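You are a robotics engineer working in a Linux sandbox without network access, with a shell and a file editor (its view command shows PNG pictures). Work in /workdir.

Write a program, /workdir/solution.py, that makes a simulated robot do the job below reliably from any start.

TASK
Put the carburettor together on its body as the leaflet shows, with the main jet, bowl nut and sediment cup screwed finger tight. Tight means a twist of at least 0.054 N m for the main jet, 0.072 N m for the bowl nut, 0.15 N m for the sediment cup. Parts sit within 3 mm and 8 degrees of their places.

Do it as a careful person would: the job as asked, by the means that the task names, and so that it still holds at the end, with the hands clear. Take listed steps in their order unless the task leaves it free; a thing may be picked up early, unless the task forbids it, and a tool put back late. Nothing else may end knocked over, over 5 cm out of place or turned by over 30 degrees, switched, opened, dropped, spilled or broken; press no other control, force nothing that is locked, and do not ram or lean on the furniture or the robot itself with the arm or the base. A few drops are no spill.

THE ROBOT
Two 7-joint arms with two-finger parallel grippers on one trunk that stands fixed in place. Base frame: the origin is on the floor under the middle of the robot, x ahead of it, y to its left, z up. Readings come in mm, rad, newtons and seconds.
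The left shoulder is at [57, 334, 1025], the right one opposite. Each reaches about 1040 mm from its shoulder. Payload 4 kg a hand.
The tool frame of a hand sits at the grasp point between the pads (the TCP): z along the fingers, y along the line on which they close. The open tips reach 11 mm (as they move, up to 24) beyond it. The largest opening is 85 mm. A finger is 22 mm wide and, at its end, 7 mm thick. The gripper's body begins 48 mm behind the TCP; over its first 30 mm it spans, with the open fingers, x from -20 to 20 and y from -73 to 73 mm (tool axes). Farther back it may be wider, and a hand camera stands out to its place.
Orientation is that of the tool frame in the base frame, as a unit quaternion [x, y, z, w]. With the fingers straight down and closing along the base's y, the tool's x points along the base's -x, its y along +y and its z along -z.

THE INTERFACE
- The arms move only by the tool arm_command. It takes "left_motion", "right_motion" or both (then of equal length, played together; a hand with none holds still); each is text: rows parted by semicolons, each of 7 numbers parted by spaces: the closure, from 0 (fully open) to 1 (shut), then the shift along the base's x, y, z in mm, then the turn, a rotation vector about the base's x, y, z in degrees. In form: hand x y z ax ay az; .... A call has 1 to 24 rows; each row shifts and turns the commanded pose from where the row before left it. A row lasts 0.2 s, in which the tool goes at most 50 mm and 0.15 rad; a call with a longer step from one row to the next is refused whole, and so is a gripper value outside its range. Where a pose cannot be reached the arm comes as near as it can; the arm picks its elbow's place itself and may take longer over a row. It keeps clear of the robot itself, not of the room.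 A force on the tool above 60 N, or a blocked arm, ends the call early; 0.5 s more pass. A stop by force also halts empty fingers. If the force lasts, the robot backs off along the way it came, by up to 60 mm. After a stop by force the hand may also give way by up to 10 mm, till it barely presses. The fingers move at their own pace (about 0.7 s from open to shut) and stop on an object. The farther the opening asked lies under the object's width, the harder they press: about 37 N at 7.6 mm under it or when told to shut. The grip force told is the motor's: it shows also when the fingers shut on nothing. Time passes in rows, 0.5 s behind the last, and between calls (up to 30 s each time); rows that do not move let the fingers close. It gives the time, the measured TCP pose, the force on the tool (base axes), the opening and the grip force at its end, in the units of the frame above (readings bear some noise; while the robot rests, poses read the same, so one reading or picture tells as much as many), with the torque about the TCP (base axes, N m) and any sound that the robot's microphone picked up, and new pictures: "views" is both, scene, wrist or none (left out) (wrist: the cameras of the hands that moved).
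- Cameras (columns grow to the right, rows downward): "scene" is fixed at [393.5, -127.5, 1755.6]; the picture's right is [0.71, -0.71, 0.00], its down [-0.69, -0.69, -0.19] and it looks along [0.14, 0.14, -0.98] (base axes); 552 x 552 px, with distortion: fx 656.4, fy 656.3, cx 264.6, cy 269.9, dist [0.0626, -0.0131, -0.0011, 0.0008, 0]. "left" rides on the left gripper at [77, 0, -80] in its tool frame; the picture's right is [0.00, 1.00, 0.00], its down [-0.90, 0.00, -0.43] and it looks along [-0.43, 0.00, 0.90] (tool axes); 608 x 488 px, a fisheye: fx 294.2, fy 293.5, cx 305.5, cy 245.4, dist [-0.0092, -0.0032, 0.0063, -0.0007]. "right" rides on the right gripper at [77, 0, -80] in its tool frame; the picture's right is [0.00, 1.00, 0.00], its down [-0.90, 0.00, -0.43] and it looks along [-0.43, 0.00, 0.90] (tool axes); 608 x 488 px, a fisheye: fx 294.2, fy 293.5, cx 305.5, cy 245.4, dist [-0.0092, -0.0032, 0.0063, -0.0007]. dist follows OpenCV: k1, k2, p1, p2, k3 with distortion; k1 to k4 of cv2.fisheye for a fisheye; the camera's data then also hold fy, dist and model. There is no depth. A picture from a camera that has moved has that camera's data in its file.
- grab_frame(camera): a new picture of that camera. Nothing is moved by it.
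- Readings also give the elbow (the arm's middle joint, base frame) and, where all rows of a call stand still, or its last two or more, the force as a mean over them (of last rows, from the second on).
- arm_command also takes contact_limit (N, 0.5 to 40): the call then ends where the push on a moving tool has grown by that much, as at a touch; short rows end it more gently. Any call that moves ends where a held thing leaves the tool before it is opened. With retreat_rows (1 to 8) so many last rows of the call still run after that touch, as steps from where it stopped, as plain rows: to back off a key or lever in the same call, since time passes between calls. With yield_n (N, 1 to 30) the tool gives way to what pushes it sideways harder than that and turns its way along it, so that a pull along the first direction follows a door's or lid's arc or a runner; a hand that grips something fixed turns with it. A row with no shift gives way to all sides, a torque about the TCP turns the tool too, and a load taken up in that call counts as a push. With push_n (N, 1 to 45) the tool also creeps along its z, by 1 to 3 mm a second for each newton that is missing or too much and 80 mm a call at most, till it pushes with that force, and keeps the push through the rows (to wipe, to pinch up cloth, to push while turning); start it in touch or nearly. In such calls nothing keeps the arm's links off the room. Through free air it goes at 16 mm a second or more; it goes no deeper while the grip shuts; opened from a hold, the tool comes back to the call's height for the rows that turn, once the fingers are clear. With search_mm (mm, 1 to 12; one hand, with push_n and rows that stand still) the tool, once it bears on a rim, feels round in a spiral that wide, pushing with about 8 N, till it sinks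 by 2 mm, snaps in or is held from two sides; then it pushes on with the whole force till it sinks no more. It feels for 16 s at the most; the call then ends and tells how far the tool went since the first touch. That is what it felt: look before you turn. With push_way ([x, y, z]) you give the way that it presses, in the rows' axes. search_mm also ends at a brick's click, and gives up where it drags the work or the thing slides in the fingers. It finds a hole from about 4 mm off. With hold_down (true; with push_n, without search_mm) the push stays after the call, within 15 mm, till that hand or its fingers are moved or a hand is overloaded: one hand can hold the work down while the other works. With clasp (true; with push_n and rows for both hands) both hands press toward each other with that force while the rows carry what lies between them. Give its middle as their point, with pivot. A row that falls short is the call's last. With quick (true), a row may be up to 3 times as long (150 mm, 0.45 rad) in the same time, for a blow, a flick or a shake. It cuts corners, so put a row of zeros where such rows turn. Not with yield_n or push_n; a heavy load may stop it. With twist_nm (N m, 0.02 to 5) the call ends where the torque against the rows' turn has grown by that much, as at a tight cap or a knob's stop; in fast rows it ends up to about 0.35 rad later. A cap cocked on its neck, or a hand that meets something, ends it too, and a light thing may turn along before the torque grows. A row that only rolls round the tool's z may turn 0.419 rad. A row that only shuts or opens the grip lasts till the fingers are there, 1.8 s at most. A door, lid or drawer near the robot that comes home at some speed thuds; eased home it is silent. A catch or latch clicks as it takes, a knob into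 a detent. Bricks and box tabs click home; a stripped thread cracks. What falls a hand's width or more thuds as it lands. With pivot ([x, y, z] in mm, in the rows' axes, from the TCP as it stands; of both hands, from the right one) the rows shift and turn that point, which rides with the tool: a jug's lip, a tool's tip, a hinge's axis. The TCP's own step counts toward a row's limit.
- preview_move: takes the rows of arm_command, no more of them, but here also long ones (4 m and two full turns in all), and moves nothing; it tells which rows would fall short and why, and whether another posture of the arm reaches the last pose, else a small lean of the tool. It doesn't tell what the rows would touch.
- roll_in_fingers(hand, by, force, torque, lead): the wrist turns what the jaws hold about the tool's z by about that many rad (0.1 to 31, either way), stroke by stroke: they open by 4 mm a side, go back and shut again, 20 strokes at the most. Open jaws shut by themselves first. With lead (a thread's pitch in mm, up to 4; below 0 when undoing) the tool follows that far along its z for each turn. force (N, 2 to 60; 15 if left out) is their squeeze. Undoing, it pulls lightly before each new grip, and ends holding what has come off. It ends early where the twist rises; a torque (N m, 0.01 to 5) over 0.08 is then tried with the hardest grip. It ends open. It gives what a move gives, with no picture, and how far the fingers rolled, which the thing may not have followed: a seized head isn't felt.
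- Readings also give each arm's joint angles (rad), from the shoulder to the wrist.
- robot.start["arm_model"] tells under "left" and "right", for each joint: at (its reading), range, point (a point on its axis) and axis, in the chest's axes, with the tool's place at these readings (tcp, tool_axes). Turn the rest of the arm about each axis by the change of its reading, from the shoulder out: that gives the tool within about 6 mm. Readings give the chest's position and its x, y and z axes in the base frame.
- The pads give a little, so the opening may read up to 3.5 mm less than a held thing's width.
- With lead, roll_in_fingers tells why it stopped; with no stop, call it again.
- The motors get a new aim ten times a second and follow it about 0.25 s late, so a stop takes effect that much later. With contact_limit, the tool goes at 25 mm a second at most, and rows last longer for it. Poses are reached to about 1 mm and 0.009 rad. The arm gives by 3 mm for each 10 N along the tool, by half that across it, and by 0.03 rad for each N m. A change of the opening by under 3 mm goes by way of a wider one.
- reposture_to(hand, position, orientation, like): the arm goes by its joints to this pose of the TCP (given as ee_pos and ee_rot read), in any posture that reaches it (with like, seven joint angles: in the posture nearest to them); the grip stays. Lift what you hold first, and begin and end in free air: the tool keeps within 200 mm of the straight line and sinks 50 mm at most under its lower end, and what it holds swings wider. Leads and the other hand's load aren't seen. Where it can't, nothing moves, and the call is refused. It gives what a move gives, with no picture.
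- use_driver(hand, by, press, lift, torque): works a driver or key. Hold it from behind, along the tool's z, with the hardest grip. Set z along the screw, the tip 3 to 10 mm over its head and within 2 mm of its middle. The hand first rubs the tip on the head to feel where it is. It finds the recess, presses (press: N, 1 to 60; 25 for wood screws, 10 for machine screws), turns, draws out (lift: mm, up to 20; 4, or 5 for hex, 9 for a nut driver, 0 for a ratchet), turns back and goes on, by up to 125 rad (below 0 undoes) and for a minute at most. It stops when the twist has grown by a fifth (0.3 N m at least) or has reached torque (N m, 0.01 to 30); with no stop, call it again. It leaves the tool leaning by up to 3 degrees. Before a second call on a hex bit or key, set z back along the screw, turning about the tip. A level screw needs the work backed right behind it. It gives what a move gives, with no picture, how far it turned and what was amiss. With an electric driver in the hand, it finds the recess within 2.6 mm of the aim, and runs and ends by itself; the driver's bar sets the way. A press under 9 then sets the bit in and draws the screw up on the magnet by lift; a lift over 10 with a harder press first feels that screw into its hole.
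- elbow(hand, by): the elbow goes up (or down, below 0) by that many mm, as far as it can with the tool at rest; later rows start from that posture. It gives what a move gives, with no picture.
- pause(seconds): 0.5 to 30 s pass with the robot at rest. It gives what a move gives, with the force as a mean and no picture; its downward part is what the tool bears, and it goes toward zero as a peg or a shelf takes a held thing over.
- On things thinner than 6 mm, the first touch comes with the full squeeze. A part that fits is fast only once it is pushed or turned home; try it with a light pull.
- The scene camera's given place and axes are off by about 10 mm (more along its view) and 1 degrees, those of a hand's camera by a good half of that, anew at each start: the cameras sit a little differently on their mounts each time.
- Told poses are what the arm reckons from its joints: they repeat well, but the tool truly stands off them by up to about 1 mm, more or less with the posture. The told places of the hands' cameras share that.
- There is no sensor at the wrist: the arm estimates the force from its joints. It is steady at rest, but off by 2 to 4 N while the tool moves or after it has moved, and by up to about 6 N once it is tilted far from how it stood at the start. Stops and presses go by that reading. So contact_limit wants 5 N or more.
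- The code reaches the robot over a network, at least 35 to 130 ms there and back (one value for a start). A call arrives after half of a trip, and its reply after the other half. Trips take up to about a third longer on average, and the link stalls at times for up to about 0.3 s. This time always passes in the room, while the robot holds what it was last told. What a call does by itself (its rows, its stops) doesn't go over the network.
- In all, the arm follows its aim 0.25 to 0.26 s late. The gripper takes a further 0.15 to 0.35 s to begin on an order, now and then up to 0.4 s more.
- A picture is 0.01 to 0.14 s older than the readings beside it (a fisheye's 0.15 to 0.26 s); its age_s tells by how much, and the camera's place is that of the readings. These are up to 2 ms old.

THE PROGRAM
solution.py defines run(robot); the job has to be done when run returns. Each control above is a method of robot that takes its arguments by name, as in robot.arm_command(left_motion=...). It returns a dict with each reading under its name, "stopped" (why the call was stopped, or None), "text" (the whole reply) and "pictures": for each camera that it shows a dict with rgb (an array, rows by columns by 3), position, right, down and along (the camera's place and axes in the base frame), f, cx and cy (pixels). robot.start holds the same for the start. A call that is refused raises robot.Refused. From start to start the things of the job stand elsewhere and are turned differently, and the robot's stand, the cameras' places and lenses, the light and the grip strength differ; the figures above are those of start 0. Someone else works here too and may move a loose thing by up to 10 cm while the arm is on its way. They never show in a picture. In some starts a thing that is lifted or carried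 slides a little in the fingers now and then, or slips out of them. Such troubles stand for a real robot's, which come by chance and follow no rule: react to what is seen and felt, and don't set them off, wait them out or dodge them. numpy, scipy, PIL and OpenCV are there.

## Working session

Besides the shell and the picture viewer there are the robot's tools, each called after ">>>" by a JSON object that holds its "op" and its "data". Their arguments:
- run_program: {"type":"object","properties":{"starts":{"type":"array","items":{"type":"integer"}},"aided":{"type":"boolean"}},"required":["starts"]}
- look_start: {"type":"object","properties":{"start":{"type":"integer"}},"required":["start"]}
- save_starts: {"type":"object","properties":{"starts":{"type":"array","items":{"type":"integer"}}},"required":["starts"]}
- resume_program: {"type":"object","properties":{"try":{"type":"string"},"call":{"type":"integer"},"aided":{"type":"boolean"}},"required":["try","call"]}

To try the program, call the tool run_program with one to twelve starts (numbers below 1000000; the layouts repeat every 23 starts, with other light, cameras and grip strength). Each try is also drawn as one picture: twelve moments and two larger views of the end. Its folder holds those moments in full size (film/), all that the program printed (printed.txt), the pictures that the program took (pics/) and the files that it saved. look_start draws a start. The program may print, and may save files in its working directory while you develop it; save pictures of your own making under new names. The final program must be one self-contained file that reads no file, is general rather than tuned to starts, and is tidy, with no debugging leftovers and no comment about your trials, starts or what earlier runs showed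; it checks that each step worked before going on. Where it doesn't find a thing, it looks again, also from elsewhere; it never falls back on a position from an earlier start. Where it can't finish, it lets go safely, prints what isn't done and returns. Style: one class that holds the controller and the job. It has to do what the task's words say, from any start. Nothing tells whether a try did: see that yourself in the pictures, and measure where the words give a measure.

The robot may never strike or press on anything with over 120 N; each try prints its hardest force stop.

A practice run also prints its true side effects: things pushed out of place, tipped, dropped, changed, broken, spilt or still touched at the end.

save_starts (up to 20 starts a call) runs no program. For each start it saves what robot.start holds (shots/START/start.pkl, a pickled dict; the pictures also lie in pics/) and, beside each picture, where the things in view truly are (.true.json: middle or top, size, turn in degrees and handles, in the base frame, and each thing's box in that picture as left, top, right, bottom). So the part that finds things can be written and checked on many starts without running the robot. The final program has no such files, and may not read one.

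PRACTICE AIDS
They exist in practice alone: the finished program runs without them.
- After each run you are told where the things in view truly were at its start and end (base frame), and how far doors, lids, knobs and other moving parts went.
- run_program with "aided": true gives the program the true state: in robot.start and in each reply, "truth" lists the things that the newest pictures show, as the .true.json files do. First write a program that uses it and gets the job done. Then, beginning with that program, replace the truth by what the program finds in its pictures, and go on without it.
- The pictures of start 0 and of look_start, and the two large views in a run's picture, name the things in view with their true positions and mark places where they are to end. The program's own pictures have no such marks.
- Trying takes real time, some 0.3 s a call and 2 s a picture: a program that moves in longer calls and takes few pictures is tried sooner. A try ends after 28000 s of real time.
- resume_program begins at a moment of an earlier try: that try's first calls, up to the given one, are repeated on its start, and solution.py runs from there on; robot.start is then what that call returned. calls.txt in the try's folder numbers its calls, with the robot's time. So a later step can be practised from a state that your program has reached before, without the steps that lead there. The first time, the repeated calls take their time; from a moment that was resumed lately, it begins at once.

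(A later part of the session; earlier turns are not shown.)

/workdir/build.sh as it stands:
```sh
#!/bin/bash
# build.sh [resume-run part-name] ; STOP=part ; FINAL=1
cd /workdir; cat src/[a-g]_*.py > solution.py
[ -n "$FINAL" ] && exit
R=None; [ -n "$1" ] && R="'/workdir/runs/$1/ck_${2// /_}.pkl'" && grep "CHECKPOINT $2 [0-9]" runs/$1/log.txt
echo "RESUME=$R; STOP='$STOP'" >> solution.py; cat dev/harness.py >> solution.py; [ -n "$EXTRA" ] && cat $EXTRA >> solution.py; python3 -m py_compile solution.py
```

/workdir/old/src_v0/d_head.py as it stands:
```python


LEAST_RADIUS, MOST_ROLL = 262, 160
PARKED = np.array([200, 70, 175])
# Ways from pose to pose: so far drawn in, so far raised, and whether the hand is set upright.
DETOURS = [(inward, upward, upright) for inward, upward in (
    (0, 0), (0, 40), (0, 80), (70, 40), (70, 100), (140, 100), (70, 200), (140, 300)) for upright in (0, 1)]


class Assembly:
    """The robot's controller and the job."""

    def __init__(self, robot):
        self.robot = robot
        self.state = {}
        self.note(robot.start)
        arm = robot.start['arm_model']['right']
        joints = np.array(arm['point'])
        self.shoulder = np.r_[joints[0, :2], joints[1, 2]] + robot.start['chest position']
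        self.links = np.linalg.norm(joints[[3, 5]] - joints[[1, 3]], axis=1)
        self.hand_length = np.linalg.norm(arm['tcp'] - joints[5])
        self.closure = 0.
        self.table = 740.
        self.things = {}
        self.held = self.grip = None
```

```bash
cd /workdir; grep -v '^   #' runs/029_start18/log.txt | cut -c1-190 | awk '/^= survey/{f=1} f' | head -120
```

```text
= survey [ 505.05 -405.31  740.26] [  -5.14  -32.76 -102.46   -0.09    0.04   -0.23] table 740.26 missing []
CHECKPOINT emulsion tube 48 cpu 171 real 253
> locate emulsion tube
= fit 0.35 emulsion tube at [424.99 -86.72 750.07] tilt 0 | err [-0.  -0.7  0.1] true tilt 0
= choose_grasp emulsion tube direct True [ 0.    0.   26.15] [30.  0.]
> pick emulsion tube
= see_grip [ 0.06  0.01 26.33] [0.6 0.2] merit 0.27 emulsion tube at [424.18 -87.01 774.07] tilt 1 | err [ 0.2 -0.   0.1] true tilt 1
> insert emulsion tube
= see_grip [ 0.07  0.02 26.33] [1.1 0.2] merit 0.19 emulsion tube at [ 505.14 -404.32  852.37] tilt 0 | err [ 0.1 -0.3  0.4] true tilt 1
= see_grip [ 0.18  0.02 26.34] [0.6 0.2] merit 0.17 emulsion tube at [ 505.25 -405.12  837.87] tilt 0 | err [ 0.2 -0.1 -0.1] true tilt 1
> seated emulsion tube
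CHECKPOINT main jet 84 cpu 174 real 332
> locate main jet
= fit 0.27 main jet at [476.74 -74.47 754.27] tilt 0 | err [ 0.7 -0.5  0.3] true tilt 0
= choose_grasp main jet direct True [ 0.   0.  19.7] [30.  0.]
> pick main jet
= see_grip [-0.42  0.3  19.83] [ 1. -0.] merit 0.28 main jet at [476.4  -75.14 779.57] tilt 1 | err [ 0.4 -1.1  0.6] true tilt 0
> insert main jet
= see_grip [-0.32  0.35 19.83] [ 1. -0.] merit 0.23 main jet at [ 505.1  -405.09  856.37] tilt 0 | err [ 0.1 -1.1  0.4] true tilt 1
= see_grip [-0.18  0.34 19.84] [ 1.2 -0.1] merit 0.23 main jet at [ 505.44 -405.68  841.56] tilt 0 | err [-0.6 -0.7 -0.4] true tilt 1
> screw main jet
= twist main jet 0.050
> seated main jet
SEAT main jet 0.33 [-0.21  0.1   0.07] tilt 1.5 | true (array([-0.31, -0.05, -0.26]), 0)
SEAT main jet 0.28 [-0.04  0.23  0.57] tilt 0.2 | true (array([-0.31, -0.05, -0.26]), 0)
CHECKPOINT float needle 133 cpu 179 real 515
> locate float needle
= fit 0.40 float needle at [ 361.86 -418.32  750.24] tilt 0 | err [-0.1 -0.3  0.2] true tilt 0
= choose_grasp float needle direct True [ 4.   -0.   28.64] [-20.   0.]
> pick float needle
= see_grip [ 3.7   0.16 27.55] [-1.  -0.3] merit 0.44 float needle at [ 362.12 -418.35  775.75] tilt 1 | err [ 0.1 -0.4  0.7] true tilt 1
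> insert float needle
= see_grip [ 3.71  0.26 27.55] [-0.7 -0.3] merit 0.25 float needle at [ 489.61 -407.01  840.39] tilt 1 | err [ 0.6 -1.   0.4] true tilt 1
= see_grip [ 4.05  0.27 27.56] [-0.5 -0.3] merit 0.08 float needle at [ 490.02 -405.74  826.5 ] tilt 0 | err [ 1.  -0.7  0.5] true tilt 1
> seated float needle
SEAT float needle 0.25 [-0.45 -0.46  0.61] tilt 1.8 | true (array([-0.31, -0.55, -0.26]), 5)
SEAT float needle 0.28 [-0.49 -0.59  0.12] tilt 2.1 | true (array([-0.31, -0.55, -0.26]), 5)
CHECKPOINT float 167 cpu 181 real 579
> locate float
= fit 0.59 float at [ 370.26 -472.86  748.09] tilt 0 | err [-0.7  0.1  0.1] true tilt 0
= choose_grasp float direct True [ 0.    0.   17.42] [158.   0.]
> pick float
= see_grip [-0.13 -0.06 18.34] [ 1.7 -0.1] merit 0.58 float at [ 369.81 -472.95  772.26] tilt 1 | err [-0.2  0.1  0.3] true tilt 0
> insert float
= see_grip [-0.32  0.29 18.34] [0.3 0. ] merit 0.50 float at [ 504.78 -406.32  860.46] tilt 2 | err [-0.2 -0.3  0.5] true tilt 2
= see_grip [-0.3   0.51 18.35] [-0.1  0.1] merit 0.50 float at [ 504.72 -404.84  845.55] tilt 0 | err [-0.3 -0.8 -0.4] true tilt 1
> seated float
SEAT float 0.62 [-0.34  0.79 -0.14] tilt 1.6 | true (array([-0.31,  0.95, -0.26]), 0)
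SEAT float 0.61 [-0.19  0.73  0.25] tilt 1.5 | true (array([-0.31,  0.95, -0.26]), 0)
CHECKPOINT hinge pin 205 cpu 185 real 651
> locate hinge pin
= fit 0.40 hinge pin at [ 384.63 -357.41  755.26] tilt 0 | err [-1.4 -0.4  0.3] true tilt 15
= choose_grasp hinge pin direct True [ 5.   -0.   19.69] [0. 0.]
> pick hinge pin
= see_grip [ 4.51 -0.   19.71] [ 0. -0.] merit 0.33 hinge pin at [ 383.49 -358.27  779.97] tilt 0 | err [-2.5 -0.3 -0. ] true tilt 15
> insert hinge pin
= see_grip [ 5.88 -0.   19.72] [ 0.  -0.1] merit 0.42 hinge pin at [ 487.22 -405.49  846.79] tilt 0 | err [-0.8 -0.5 -0.2] true tilt 15
= see_grip [ 5.9   0.   19.72] [ 0.1 -0.1] merit 0.29 hinge pin at [ 485.22 -405.07  832.51] tilt 0 | err [-0.8 -0.1  0.5] true tilt 14
> seated hinge pin
SEAT hinge pin 0.32 [-0.22  0.02  0.29] tilt 0.1 | true (array([-0.31, -0.35, -0.26]), 15)
SEAT hinge pin 0.36 [-0.11 -0.92  0.08] tilt 0.0 | true (array([-0.31, -0.35, -0.26]), 15)
CHECKPOINT bowl seal 240 cpu 186 real 716
> locate bowl seal
= fit 0.66 bowl seal at [ 386.37 -603.88  759.31] tilt 0 | err [ 0.4 -0.9  0.3] true tilt 0
= choose_grasp bowl seal direct True [  0.   -26.95  20.91] [180.   0.]
> pick bowl seal
= see_grip [ -0.19 -27.02  21.4 ] [-0.4 -0.2] merit 0.53 bowl seal at [ 385.9  -603.77  783.62] tilt 0 | err [-1.1 -0.8 -1.4] true tilt 2
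> insert bowl seal
= see_grip [ -0.24 -27.15  21.36] [-0.2 -0. ] merit 0.54 bowl seal at [ 505.64 -406.09  848.28] tilt 0 | err [-0.4 -0.1 -0.7] true tilt 2
= see_grip [ -0.36 -27.32  21.32] [0.4 0.2] merit 0.55 bowl seal at [ 504.65 -405.25  834.24] tilt 1 | err [-0.3 -0.3 -0.8] true tilt 2
> seated bowl seal
SEAT bowl seal 0.57 [ 0.11 -0.04  0.33] tilt 0.4 | true (array([-0.31, -0.05, -0.26]), 0)
SEAT bowl seal 0.58 [0.33 0.09 0.47] tilt 0.7 | true (array([-0.31, -0.05, -0.26]), 0)
CHECKPOINT float bowl 287 cpu 198 real 810
> locate float bowl
= fit 0.49 float bowl at [ 531.03 -653.77  755.2 ] tilt 0 | err [ 1.  -0.8  0.2] true tilt 0
= choose_grasp float bowl direct True [ 0.    0.   13.99] [-40.   0.]
> pick float bowl
= see_grip [-1.29  0.18 14.16] [ 0.7 -0.1] merit 0.37 float bowl at [ 530.06 -653.65  780.04] tilt 1 | err [ 0.1 -0.6  0. ] true tilt 0
> insert float bowl
float bowl: it slipped out of the fingers
> recover
> locate float bowl
= fit 0.00 float bowl at [ 500.01 -421.65  755.26] tilt 0 | err [ -1.  278.4   0.3] true tilt 180
> look_over
= fit 0.45 float bowl at [ 500.31 -701.1   755.25] tilt 0 | err [-0.7 -1.1  0.3] true tilt 180
= fit -0.03 float bowl at [ 415.63 -584.61  773.3 ] tilt 0 | err [-85.4 115.4  18.3] true tilt 180
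= fit 0.48 float bowl at [ 499.96 -701.52  755.26] tilt 0 | err [-1.  -1.5  0.3] true tilt 180
= choose_grasp float bowl direct True [ 0.    0.   13.99] [-40.   0.]
> pick float bowl
= see_grip [-0.41  0.13 13.94] [-1.2  0.4] merit 0.31 float bowl at [ 498.57 -701.57  778.57] tilt 1 | err [-0.4 -0.6 -0.4] true tilt 180
> insert float bowl
= see_grip [-0.39  0.18 13.93] [-1.2  0.5] merit 0.31 float bowl at [ 504.66 -403.52  861.28] tilt 1 | err [-0.3 -0.5  0.3] true tilt 178
= see_grip [-0.34  0.19 13.92] [-1.2  0.5] merit 0.34 float bowl at [ 505.85 -404.93  845.39] tilt 0 | err [-0.1 -0.9  0.4] true tilt 178
= see_grip [ 0.04  0.27 13.92] [-1.4  0.5] merit 0.12 float bowl at [ 504.94 -405.26  840.8 ] tilt 1 | err [ 0.9 -0.3 -7.2] true tilt 180
= see_grip [-0.21  0.29 13.92] [-1.4  0.6] merit 0.12 float bowl at [ 504.8  -404.89  840.3 ] tilt 0 | err [ 0.8 -0.9 -6.7] true tilt 179
= see_grip [ 0.06  0.3  13.91] [-1.8  0.6] merit 0.14 float bowl at [ 505.93 -405.18  839.89] tilt 1 | err [ 0.9 -0.2 -7.1] true tilt 178
= see_grip [ 0.34  0.3  13.92] [-2.1  0.6] merit 0.13 float bowl at [ 505.6  -405.19  839.98] tilt 1 | err [ 0.6 -1.2 -7. ] true tilt 178
float bowl: it does not go in
> recover
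> set_down
Traceback (most recent call last):
  File "solution.py", line 1214, in step
    return self.assemble(name)
           ~~~~~~~~~~~~~^^^^^^
  File "solution.py", line 1193, in assemble
    self.insert(name)
    ~~~~~~~~~~~^^^^^^
  File "solution.py", line 1274, in w
    r=f(s,*a,**k)
  File "solution.py", line 1141, in insert
    raise Mishap('it does not go in')
<run_path>.Mishap: it does not go in

During handling of the above exception, another exception occurred:

Traceback (most recent call last):
  File "solution.py", line 1293, in run
    s.stop=STOP; s.t0=time.time(); s.run()
                                   ~~~~~^^
```

```bash
cd /workdir; grep -v '^   #' runs/029_start13/log.txt | cut -c1-190 | awk '/^= survey/{f=1} f' | head -60
```

```text
= survey [678.75 -35.58 740.26] [   3.54  -28.18 -115.94   -0.23    0.67    0.45] table 740.26 missing ['cup seal', 'fibre washer']
CHECKPOINT emulsion tube 49 cpu 124 real 214
> locate emulsion tube
= fit 0.36 emulsion tube at [ 695.57 -124.55  750.06] tilt 0 | err [-0.4 -0.6  0.1] true tilt 0
= choose_grasp emulsion tube direct True [-0.07 -0.   26.15] [60.  2.]
> pick emulsion tube
= see_grip [-1.52 -0.01 25.63] [ 2.8 -0.2] merit 0.22 emulsion tube at [ 695.1  -124.61  774.93] tilt 1 | err [ 0.1 -0.6 -0.1] true tilt 1
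> insert emulsion tube
= see_grip [-1.73 -0.02 25.63] [ 2.1 -0.2] merit 0.24 emulsion tube at [679.12 -36.73 851.82] tilt 1 | err [ 0.1 -0.7 -0.2] true tilt 1
= see_grip [-1.69 -0.03 25.63] [ 1.9 -0.2] merit 0.24 emulsion tube at [679.02 -35.15 839.33] tilt 0 | err [ 0.  -0.1  0.3] true tilt 1
> seated emulsion tube
CHECKPOINT main jet 83 cpu 130 real 293
> locate main jet
= fit 0.31 main jet at [383.68 149.03 754.25] tilt 0 | err [-0.3  0.   0.3] true tilt 0
= choose_grasp main jet direct True [ 0.   0.  19.7] [-30.   0.]
> pick main jet
= see_grip [-0.19 -0.   19.64] [-0.6 -0.1] merit 0.25 main jet at [383.46 148.99 779.06] tilt 0 | err [-0.5 -0.   0.1] true tilt 0
> insert main jet
= see_grip [ 0.07  0.01 19.64] [-0.5 -0. ] merit 0.20 main jet at [679.03 -35.84 856.36] tilt 0 | err [0.  0.2 0.4] true tilt 1
= see_grip [ 0.01  0.02 19.64] [-0.3 -0. ] merit 0.23 main jet at [679.64 -35.57 842.16] tilt 0 | err [-0.4 -0.6  0.2] true tilt 1
> screw main jet
= twist main jet 0.060
> seated main jet
SEAT main jet 0.34 [-0.17  0.03  0.09] tilt 1.3 | true (array([-0.23,  0.58, -0.26]), 0)
SEAT main jet 0.29 [-0.12  0.09  0.19] tilt 0.6 | true (array([-0.23,  0.58, -0.26]), 0)
CHECKPOINT float needle 128 cpu 135 real 481
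> locate float needle
= fit 0.32 float needle at [ 897.59 -102.15  748.8 ] tilt 33 | err [150.6  83.8  -1.2] true tilt 0
float needle: the hand cannot get at it
> recover
> locate float needle
= fit 0.36 float needle at [ 892.2  -102.72  748.19] tilt 41 | err [145.2  83.3  -1.8] true tilt 0
float needle: the hand cannot get at it
> recover
> locate float needle
= fit 0.36 float needle at [ 893.42 -103.62  748.34] tilt 41 | err [146.4  82.4  -1.7] true tilt 0
float needle: the hand cannot get at it
> recover
> locate float needle
= fit 0.35 float needle at [ 897.53 -107.61  748.59] tilt 40 | err [150.5  78.4  -1.4] true tilt 0
float needle: the hand cannot get at it
> recover
> locate float needle
= fit 0.34 float needle at [ 889.77 -100.61  748.86] tilt 42 | err [142.8  85.4  -1.1] true tilt 0
float needle: the hand cannot get at it
> recover
Traceback (most recent call last):
  File "solution.py", line 1293, in run
    s.stop=STOP; s.t0=time.time(); s.run()
                                   ~~~~~^^
  File "solution.py", line 1225, in run
    self.step(name)
    ~~~~~~~~~^^^^^^
  File "solution.py", line 1268, in step
    s.part=name; s.checkpoint(name); Assembly.step(s,name)
                                     ~~~~~~~~~~~~~^^^^^^^^
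  File "solution.py", line 1218, in step
    raise Mishap(f'the {name} could not be put in')
<run_path>.Mishap: the float needle could not be put in
END cpu 147 real 572
```

```bash
cd /workdir && ls && wc -l src/* dev/* && cat build.sh && cat src/a_geometry.py src/b_models.py
```

```text
__pycache__
build.sh
dev
old
pics
runs
shots
solution.py
src
start0
v
     179 src/a_geometry.py
     128 src/b_models.py
     276 src/c_vision.py
      40 src/d_head.py
     185 src/e_motion.py
     164 src/f_finding.py
     258 src/g_job.py
   28700 dev/C15.pkl
   14060 dev/C16.pkl
   30691 dev/C18.pkl
   13278 dev/C9.pkl
       0 dev/__pycache__
      74 dev/ba.py
      46 dev/base.py
       0 dev/bodies.json
      26 dev/bodies.py
      34 dev/dims.py
      30 dev/dims2.py
      15 dev/drops.txt
       1 dev/e.txt
      39 dev/explore.py
      66 dev/harness.py
      40 dev/kin.py
      51 dev/lib.py
      50 dev/meas.py
      26 dev/plan.py
      62 dev/proto.py
      32 dev/sheet.py
       8 dev/show.py
       8 dev/t1.py
      21 dev/t2.py
      11 dev/t3.py
       9 dev/t4.py
   88608 totalwc: dev/__pycache__: Is a directory
```

```bash
cd /workdir && cat src/c_vision.py src/d_head.py
```

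```text
def new_view(picture, tcp, axes, gap):
    """A hand picture with its edge and colour maps, both relative to the table's grey."""
    rgb = cv2.GaussianBlur(picture['rgb'].astype(np.float32), (0, 0), .7) + 4
    pixels = rgb[20:330:4, 90:520:4].reshape(-1, 3)
    pixels = pixels[(pixels[:, 1] > 50) & (pixels[:, 1] < 210)]
    tints = np.log(pixels[:, [0, 2]] / pixels[:, 1:2])
    tint = np.zeros(2)
    for spread in .25, .15, .1, .06:
        distance = np.linalg.norm(tints - tint, axis=1)
        plain = distance <= max(spread, np.percentile(distance, 5))
        tint = np.median(tints[plain], axis=0)
    rgb /= np.median(pixels[plain], axis=0)
    across, down = (cv2.Sobel(rgb, -1, *order) / 8 for order in ((1, 0), (0, 1)))
    red, green, blue = np.log(rgb).transpose(2, 0, 1)
    low, high = hand_boxes(gap)
    boxes = [np.r_[side * np.eye(3), -side * np.eye(3)] for side in (np.ones(3), np.array([1, -1, 1]))]
    hand = Record(hulls=[(planes, np.r_[b, -a] + .6) for planes in boxes for a, b in zip(low[:4], high[:4])],
                  radius=110)
    return Record(
        slopes=np.dstack([(a * b).mean(2) for a, b in ((across, across), (across, down), (down, down))]),
        colours=np.dstack([red - green, blue - green, green]),
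        told=Rotation.from_matrix(np.transpose([picture[k] for k in ('right', 'down', 'along')])).as_matrix(),
        focal=np.array([picture['f'], picture['fy']]), centre=np.array([picture['cx'], picture['cy']]),
        distortion=np.r_[picture['dist'][::-1], 1], hand=placed(hand, tcp, axes))


def mounted(view, mount):
    """The view from a camera that sits at mount: its place from the TCP and its turn, in told axes."""
    return Record(**{**vars(view), 'eye': view.hand.origin + view.told @ mount[:3],
                     'facing': view.told @ turn(mount[3:])})


def project(view, points):
    local = (points - view.eye) @ view.facing
    aside = np.hypot(local[..., :1], local[..., 1:2]) + 1e-9
    angle = np.minimum(np.arctan2(aside, local[..., 2:]), 1.3)
    return local[..., :2] / aside * angle * np.polyval(view.distortion, angle ** 2) * view.focal + view.centre


def rays(view, pixels):
    plane = (pixels - view.centre) / view.focal
    bent = np.linalg.norm(plane, axis=1, keepdims=True) + 1e-9
    angle = bent / np.polyval(view.distortion, bent ** 2)
    return np.c_[plane / bent * np.sin(angle), np.cos(angle)] @ view.facing.T


def sample(image, pixels):
    """The image's values at an array of pixels with two leading axes."""
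    return cv2.remap(image, pixels.astype(np.float32), None, cv2.INTER_LINEAR, borderMode=cv2.BORDER_REPLICATE)


def hidden(eye, points, things):
    """Which points lie behind or in one of the things, as seen from the eye."""
    behind = np.zeros(len(points), bool)
    for thing in things:
        start = in_thing(thing, points)
        way = in_thing(thing, eye) - start
        nearest = start + way * (-(start * way).sum(1) / (way * way).sum(1)).clip(0, 1)[:, None]
        near = ~behind & ((nearest * nearest).sum(1) < thing.shape.radius ** 2)
        start, way = start[near], way[near]
        for normals, reaches in thing.shape.hulls if len(way) else ():
            rate = way @ normals.T + 1e-9
            crossing = (reaches - .15 - start @ normals.T) / rate
            behind[near] |= np.where(rate < 0, crossing, 0).max(1).clip(0) < np.where(rate > 0, crossing, 1).min(1)
    return behind


def in_sight(view, points, things):
    """Which points the picture shows, neither behind the hand nor behind one of the things."""
    pixels = project(view, points)
    inside = (np.linalg.norm((pixels - view.centre) / view.focal, axis=1) < 1) & (abs(pixels - MIDDLE) < MIDDLE - 6).all(1)
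    return inside & ~hidden(view.eye, points, [view.hand, *things])


def shown(thing, view, others, count):
    """Evenly spread samples of the edges and of the faces that the view shows of a thing."""
    eye = in_thing(thing, view.eye)
    edges, faces = thing.shape.edges, thing.shape.faces
    sight = unit(eye - edges[:, :3])
    one, other = (edges[:, 6:9] * sight).sum(1), (edges[:, 9:12] * sight).sum(1)
    sharp = (edges[:, 6:9] * edges[:, 9:12]).sum(1) < .9
    drawn = (one * other < 0) | sharp & (one + other > 0)
    lengths = drawn * edges[:, 12] * np.linalg.norm(np.cross(sight, edges[:, 3:6]), axis=1)
    areas = faces[:, 7] * (faces[:, 3:6] * unit(eye - faces[:, :3])).sum(1).clip(0) * (faces[:, 6] != ANY)
    materials = faces[:, 6].astype(int)
    areas /= np.sqrt(np.bincount(materials, areas) + .01 * areas.sum())[materials]
    kept = []
    for samples, weights in (edges, lengths), (faces, areas):
        sums = np.cumsum(weights)
        samples = samples[np.searchsorted(sums, (np.arange(count) + .5) / count * sums[-1])]
        kept.append(samples[in_sight(view, in_world(thing, samples[:, :3]), [thing, *others])])
    return kept


def edge_normals(thing, view, edges):
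    """Where edge samples lie in the picture, and the directions across them."""
    pixels = project(view, in_world(thing, edges[:, :3]))
    along = unit(project(view, in_world(thing, edges[:, :3] + .05 * edges[:, 3:6])) - pixels)
    return pixels, along[:, ::-1] * [1, -1]


def edge_slopes(view, pixels, normals):
    """The picture's slope across and along edges with these normals."""
    xx, xy, yy = np.moveaxis(sample(view.slopes, pixels), -1, 0)
    x, y = normals.T
    across = xx * x * x + 2 * xy * x * y + yy * y * y
    return np.sqrt(across.clip(0)), np.sqrt((xx + yy - across).clip(0))


def colour_match(colours, materials):
    """From 1 for the colour of each material down to -1 for another; the table's own grey tells nothing."""
    def like(known):
        return 1 / (1 + (((colours - known[..., :3]) / known[..., 3:]) ** 2).sum(-1) ** 2 / 40)
    not_wood = 1 - .7 * like(COLOURS[WOOD]) * (materials == BRASS)
    return like(COLOURS[materials]) * not_wood * (2 - like(TABLE_COLOUR)) - 1


def cleared(view, things):
    """The view without the edges that these things account for."""
    known = np.zeros(view.slopes.shape[:2], np.uint8)
    for thing in things:
        pixels = project(view, in_world(thing, shown(thing, view, things, 900)[0][:, :3])).round().astype(int)
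        known[pixels[:, 1], pixels[:, 0]] = 1
    known = cv2.dilate(known, cv2.getStructuringElement(cv2.MORPH_ELLIPSE, (7, 7)))
    return Record(**{**vars(view), 'slopes': view.slopes * (1 - known[..., None])})


def scores(thing, views, others=(), shifts=np.zeros((1, 3)), count=90):
    """How well the thing's edges and colours agree with the views, at each of the shifts."""
    total, weights = np.zeros((2, len(shifts))), 1e-9
    for view in views:
        edges, faces = shown(thing, view, others, count)
        if min(len(edges), len(faces)) < count / 8:
            continue
        pixels = project(view, in_world(thing, edges[:, :3]) + shifts[:, None])
        across, along = edge_slopes(view, pixels, edge_normals(thing, view, edges)[1])
        colours = sample(view.colours, project(view, in_world(thing, faces[:, :3]) + shifts[:, None]))
        weight = len(edges) / np.linalg.norm(view.eye - thing.origin) ** 2
        total[0] += weight * (across / (across + FAINT) - along / (along + FAINT)).mean(1)
        total[1] += weight * COLOUR_WEIGHT * colour_match(colours, faces[:, 6].astype(int)).mean(1)
        weights += weight * (.85 + .15 * count / len(edges))
    return total / weights


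def matches(thing, view, others, reach, count):
    """For the thing's edge samples, the edges in the picture within reach pixels."""
    edges = shown(thing, view, others, count)[0]
    if len(edges) < 5:
        return []
    pixels, normals = edge_normals(thing, view, edges)
    offsets = np.arange(-reach - .5, reach + .6, .5)
    across, along = edge_slopes(view, pixels + offsets[:, None, None] * normals, normals)
    before, here, after = across[:-3], across[1:-2], across[2:-1]
    merit = (across / (across + FAINT) - along / (along + FAINT))[1:-2] * (here > before) * (here >= after)
    best = (merit / (1 + (offsets[1:-2, None] / reach) ** 2)).argmax(0)
    column = np.arange(len(edges))
    left, top, right = (across[np.clip(best + k, 0, len(offsets) - 1), column] for k in (-1, 1, 3))
    offset = offsets[best + 1] + (.5 * (right - left) / (2 * top - left - right + 1e-9)).clip(-.5, .5)
    return [Record(view=view, points=edges[:, :3], normals=normals,
                   pixels=pixels + offset[:, None] * normals, weights=merit[best, column].clip(0))]


def shifted(thing, change, frame=np.eye(3)):
    """The thing after a shift and a turn that are given in the frame's axes."""
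    return placed(thing.shape, thing.origin + frame @ change[:3], turn(frame @ change[3:6]) @ thing.axes)


def solve(residuals, weights, slack, spread, change=None):
    """The change of some values, each within about its slack, that best cancels the residuals."""
    change = np.zeros(len(slack)) if change is None else change
    free = np.diag(slack)[np.flatnonzero(slack)]
    scaled = np.linalg.lstsq(free.T, change, rcond=None)[0]
    for _ in range(4):
        misses = residuals(scaled @ free)
        rates = np.array([residuals(scaled @ free + 1e-4 * row) - misses for row in free]) * 1e4
        trust = weights / (1 + (misses / spread) ** 2)
        scaled -= np.linalg.solve((rates * trust) @ rates.T + np.eye(len(free)), rates @ (trust * misses) + scaled)
    return scaled @ free


def misses(thing, found, mount=None):
    """By how many pixels the thing's edges miss those that were found."""
    return np.concatenate([
        ((project(m.view if mount is None else mounted(m.view, mount), in_world(thing, m.points)) - m.pixels)
         * m.normals).sum(1) for m in found])


def refine(thing, views, others, slack, reaches=(4, 2.5, 1.5), count=250, frame=np.eye(3)):
    """The thing shifted and turned, within the six slacks, so that its edges fit the views."""
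    change = np.zeros(6)
    for reach in reaches:
        found = [m for view in views for m in matches(shifted(thing, change, frame), view, others, reach, count)]
        if found:
            change = solve(lambda x: misses(shifted(thing, x, frame), found),
                           np.concatenate([m.weights for m in found]), slack, reach / 3, change)
    return shifted(thing, change, frame)


def merit(thing, views, others=(), shifts=np.zeros((1, 3)), count=200):
    return scores(thing, views, others, shifts, count).sum(0)


def search(starts, views, others, span, keep=3):
    """The merit of the best fit to the views, and that fit, from starts shifted level by up to span."""
    scale = max(view.focal[0] / np.linalg.norm(view.eye - starts[0].origin) for view in views)
    step = np.clip(2.2 / scale, span / 10, span / 3)
    shifts = grid(span, span, 0, step=step)
    options = []
    for thing in starts:
        merits = merit(thing, views, others, shifts, 60)
        options.append((merits.max(), placed(thing.shape, thing.origin + shifts[merits.argmax()], thing.axes)))
    reaches = np.geomspace(max(4, 2 * step * scale), 1.5, 4)
    fits = []
    for _, thing in sorted(options, key=lambda option: -option[0])[:keep]:
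        askew = round(tilt(thing)) % 90 > 0
        fit = refine(thing, views, others, [step, step, .1 + askew, 8 * askew, 8 * askew, 8], reaches, 150)
        fits.append((merit(fit, views, others)[0] - DOUBT * (int(tilt(thing) > 1) + askew), fit))
    return best_of(fits)


def best_of(options):
    return max(options, key=lambda option: option[0])


def spots(shape, views, height, others, count):
    """The likeliest places, at this height, for a thing of this shape's colours and size."""
    areas = np.bincount(shape.faces[:, 6].astype(int), shape.faces[:, 7], ANY + 1)[:ANY]
    size = np.sqrt(areas.sum() / 6)
    found = []
    for view in views:
        blur = max(2.5, .35 * size * view.focal[0] / (view.eye[2] - height))
        evidence = np.max([colour_match(view.colours, m) for m in np.flatnonzero(areas > .1 * areas.sum())], 0)
        evidence = (evidence + .7).clip(0, 1.2)
        if size < 30:
            slopes = view.slopes * (evidence / (view.slopes[..., 0] + view.slopes[..., 2] + 2 * FAINT ** 2))[..., None]
            xx, xy, yy = cv2.GaussianBlur(slopes, (0, 0), blur).transpose(2, 0, 1)
            evidence = xx + yy - np.hypot(xx - yy, 2 * xy)
        else:
            evidence = cv2.GaussianBlur(evidence, (0, 0), blur)
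        rows, columns = np.nonzero((evidence == cv2.dilate(evidence, np.ones((7, 7)))) & (evidence > .03))
        sights = rays(view, np.c_[columns, rows])
        points = view.eye + sights * ((height - view.eye[2]) / np.minimum(sights[:, 2:], -.01))
        free = in_sight(view, points, others) & (sights[:, 2] < -.45)
        found += zip(evidence[rows, columns][free], points[free])
    if not found:
        return []
    strengths, points = map(np.array, zip(*found))
    near = np.linalg.norm(points[:, None] - points, axis=2) < 6 + size / 3
    best = []
    while len(best) < count and strengths.any():
        group = near[(near @ strengths).argmax()] * strengths
        best.append(group @ points / group.sum())
        strengths = strengths * (np.linalg.norm(points - best[-1], axis=1) > 8 + size / 2) * (group == 0)
    return best


def calibrate(body, views, mount, rise=20):
    """The body's place, at most about rise higher or lower, and the camera's mount, from views of the body."""
    found = []
    for view in views:
        view = [mounted(view, mount)]
        shifts = grid(16, 16, 0, step=1.)
        own = placed(BODY, body.origin + shifts[merit(body, view, (), shifts).argmax()], body.axes)
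        own = refine(own, view, (), [5, 5, 10, 1, 1, 3], (5, 3, 2), 600)
        found += matches(own, view[0], (), 2, 600)
    slack = [20, 20, rise, 0, 0, 5, 6, 6, 6, 1, 1, 1]
    change = None
    for spread in 10, 3, 1, .5, .5:
        change = solve(lambda x: misses(shifted(body, x), found, mount + x[6:]),
                       np.concatenate([m.weights for m in found]), slack, spread, change)
        if spread <= 1:
            found = [m for view in views
                     for m in matches(shifted(body, change), mounted(view, mount + change[6:]), (), 2, 1200)]
    return shifted(body, change), mount + change[6:]


LEAST_RADIUS, MOST_ROLL = 262, 160
CAMERA = np.array([77, 0, -80])
PARKED = np.array([200, 70, 175])
# Ways from pose to pose: so far drawn in, so far raised, and whether the hand is set upright.
DETOURS = [(inward, upward, upright) for inward, upward in (
    (0, 0), (0, 40), (0, 80), (70, 40), (70, 100), (140, 100), (70, 200), (140, 300)) for upright in (0, 1)]
# The table's sides in the body's axes, and places from which to look it over.
TABLE_SIDES = -475, 510, -220, 270
STATIONS = [(337, -60), (207, -60), (17, -100), (-173, -60), (-303, -60)]
MORE_STATIONS = [(-300, 130), (330, 130), (-420, 20), (450, 20), (-110, -150), (140, -150), (-200, 200), (230, 200)]
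# Merits from which a fit is worth a closer look, is believed, and is beyond doubt.
POSSIBLE, LIKELY, SURE = .12, .2, .36
PLAY, HOVER, TRIES = 11, 22, 5
LEANS = *range(-35, -10, 5), *range(-10, 11, 2), *range(15, 66, 5)


class Mishap(Exception):
    """Something went wrong that another try may mend."""


class Assembly:
    """The robot's controller and the job."""

    def __init__(self, robot):
        self.robot = robot
        self.state = {}
        self.note(robot.start)
        arm = robot.start['arm_model']['right']
        joints = np.array(arm['point'])
        self.shoulder = np.r_[joints[0, :2], joints[1, 2]] + robot.start['chest position']
        self.links = np.linalg.norm(joints[[3, 5]] - joints[[1, 3]], axis=1)
        self.hand_length = np.linalg.norm(arm['tcp'] - joints[5])
        self.closure = 0.
        self.table = 740.
        self.mount = None
        self.things = {}
        self.views = []
        self.held = self.grip = None
```

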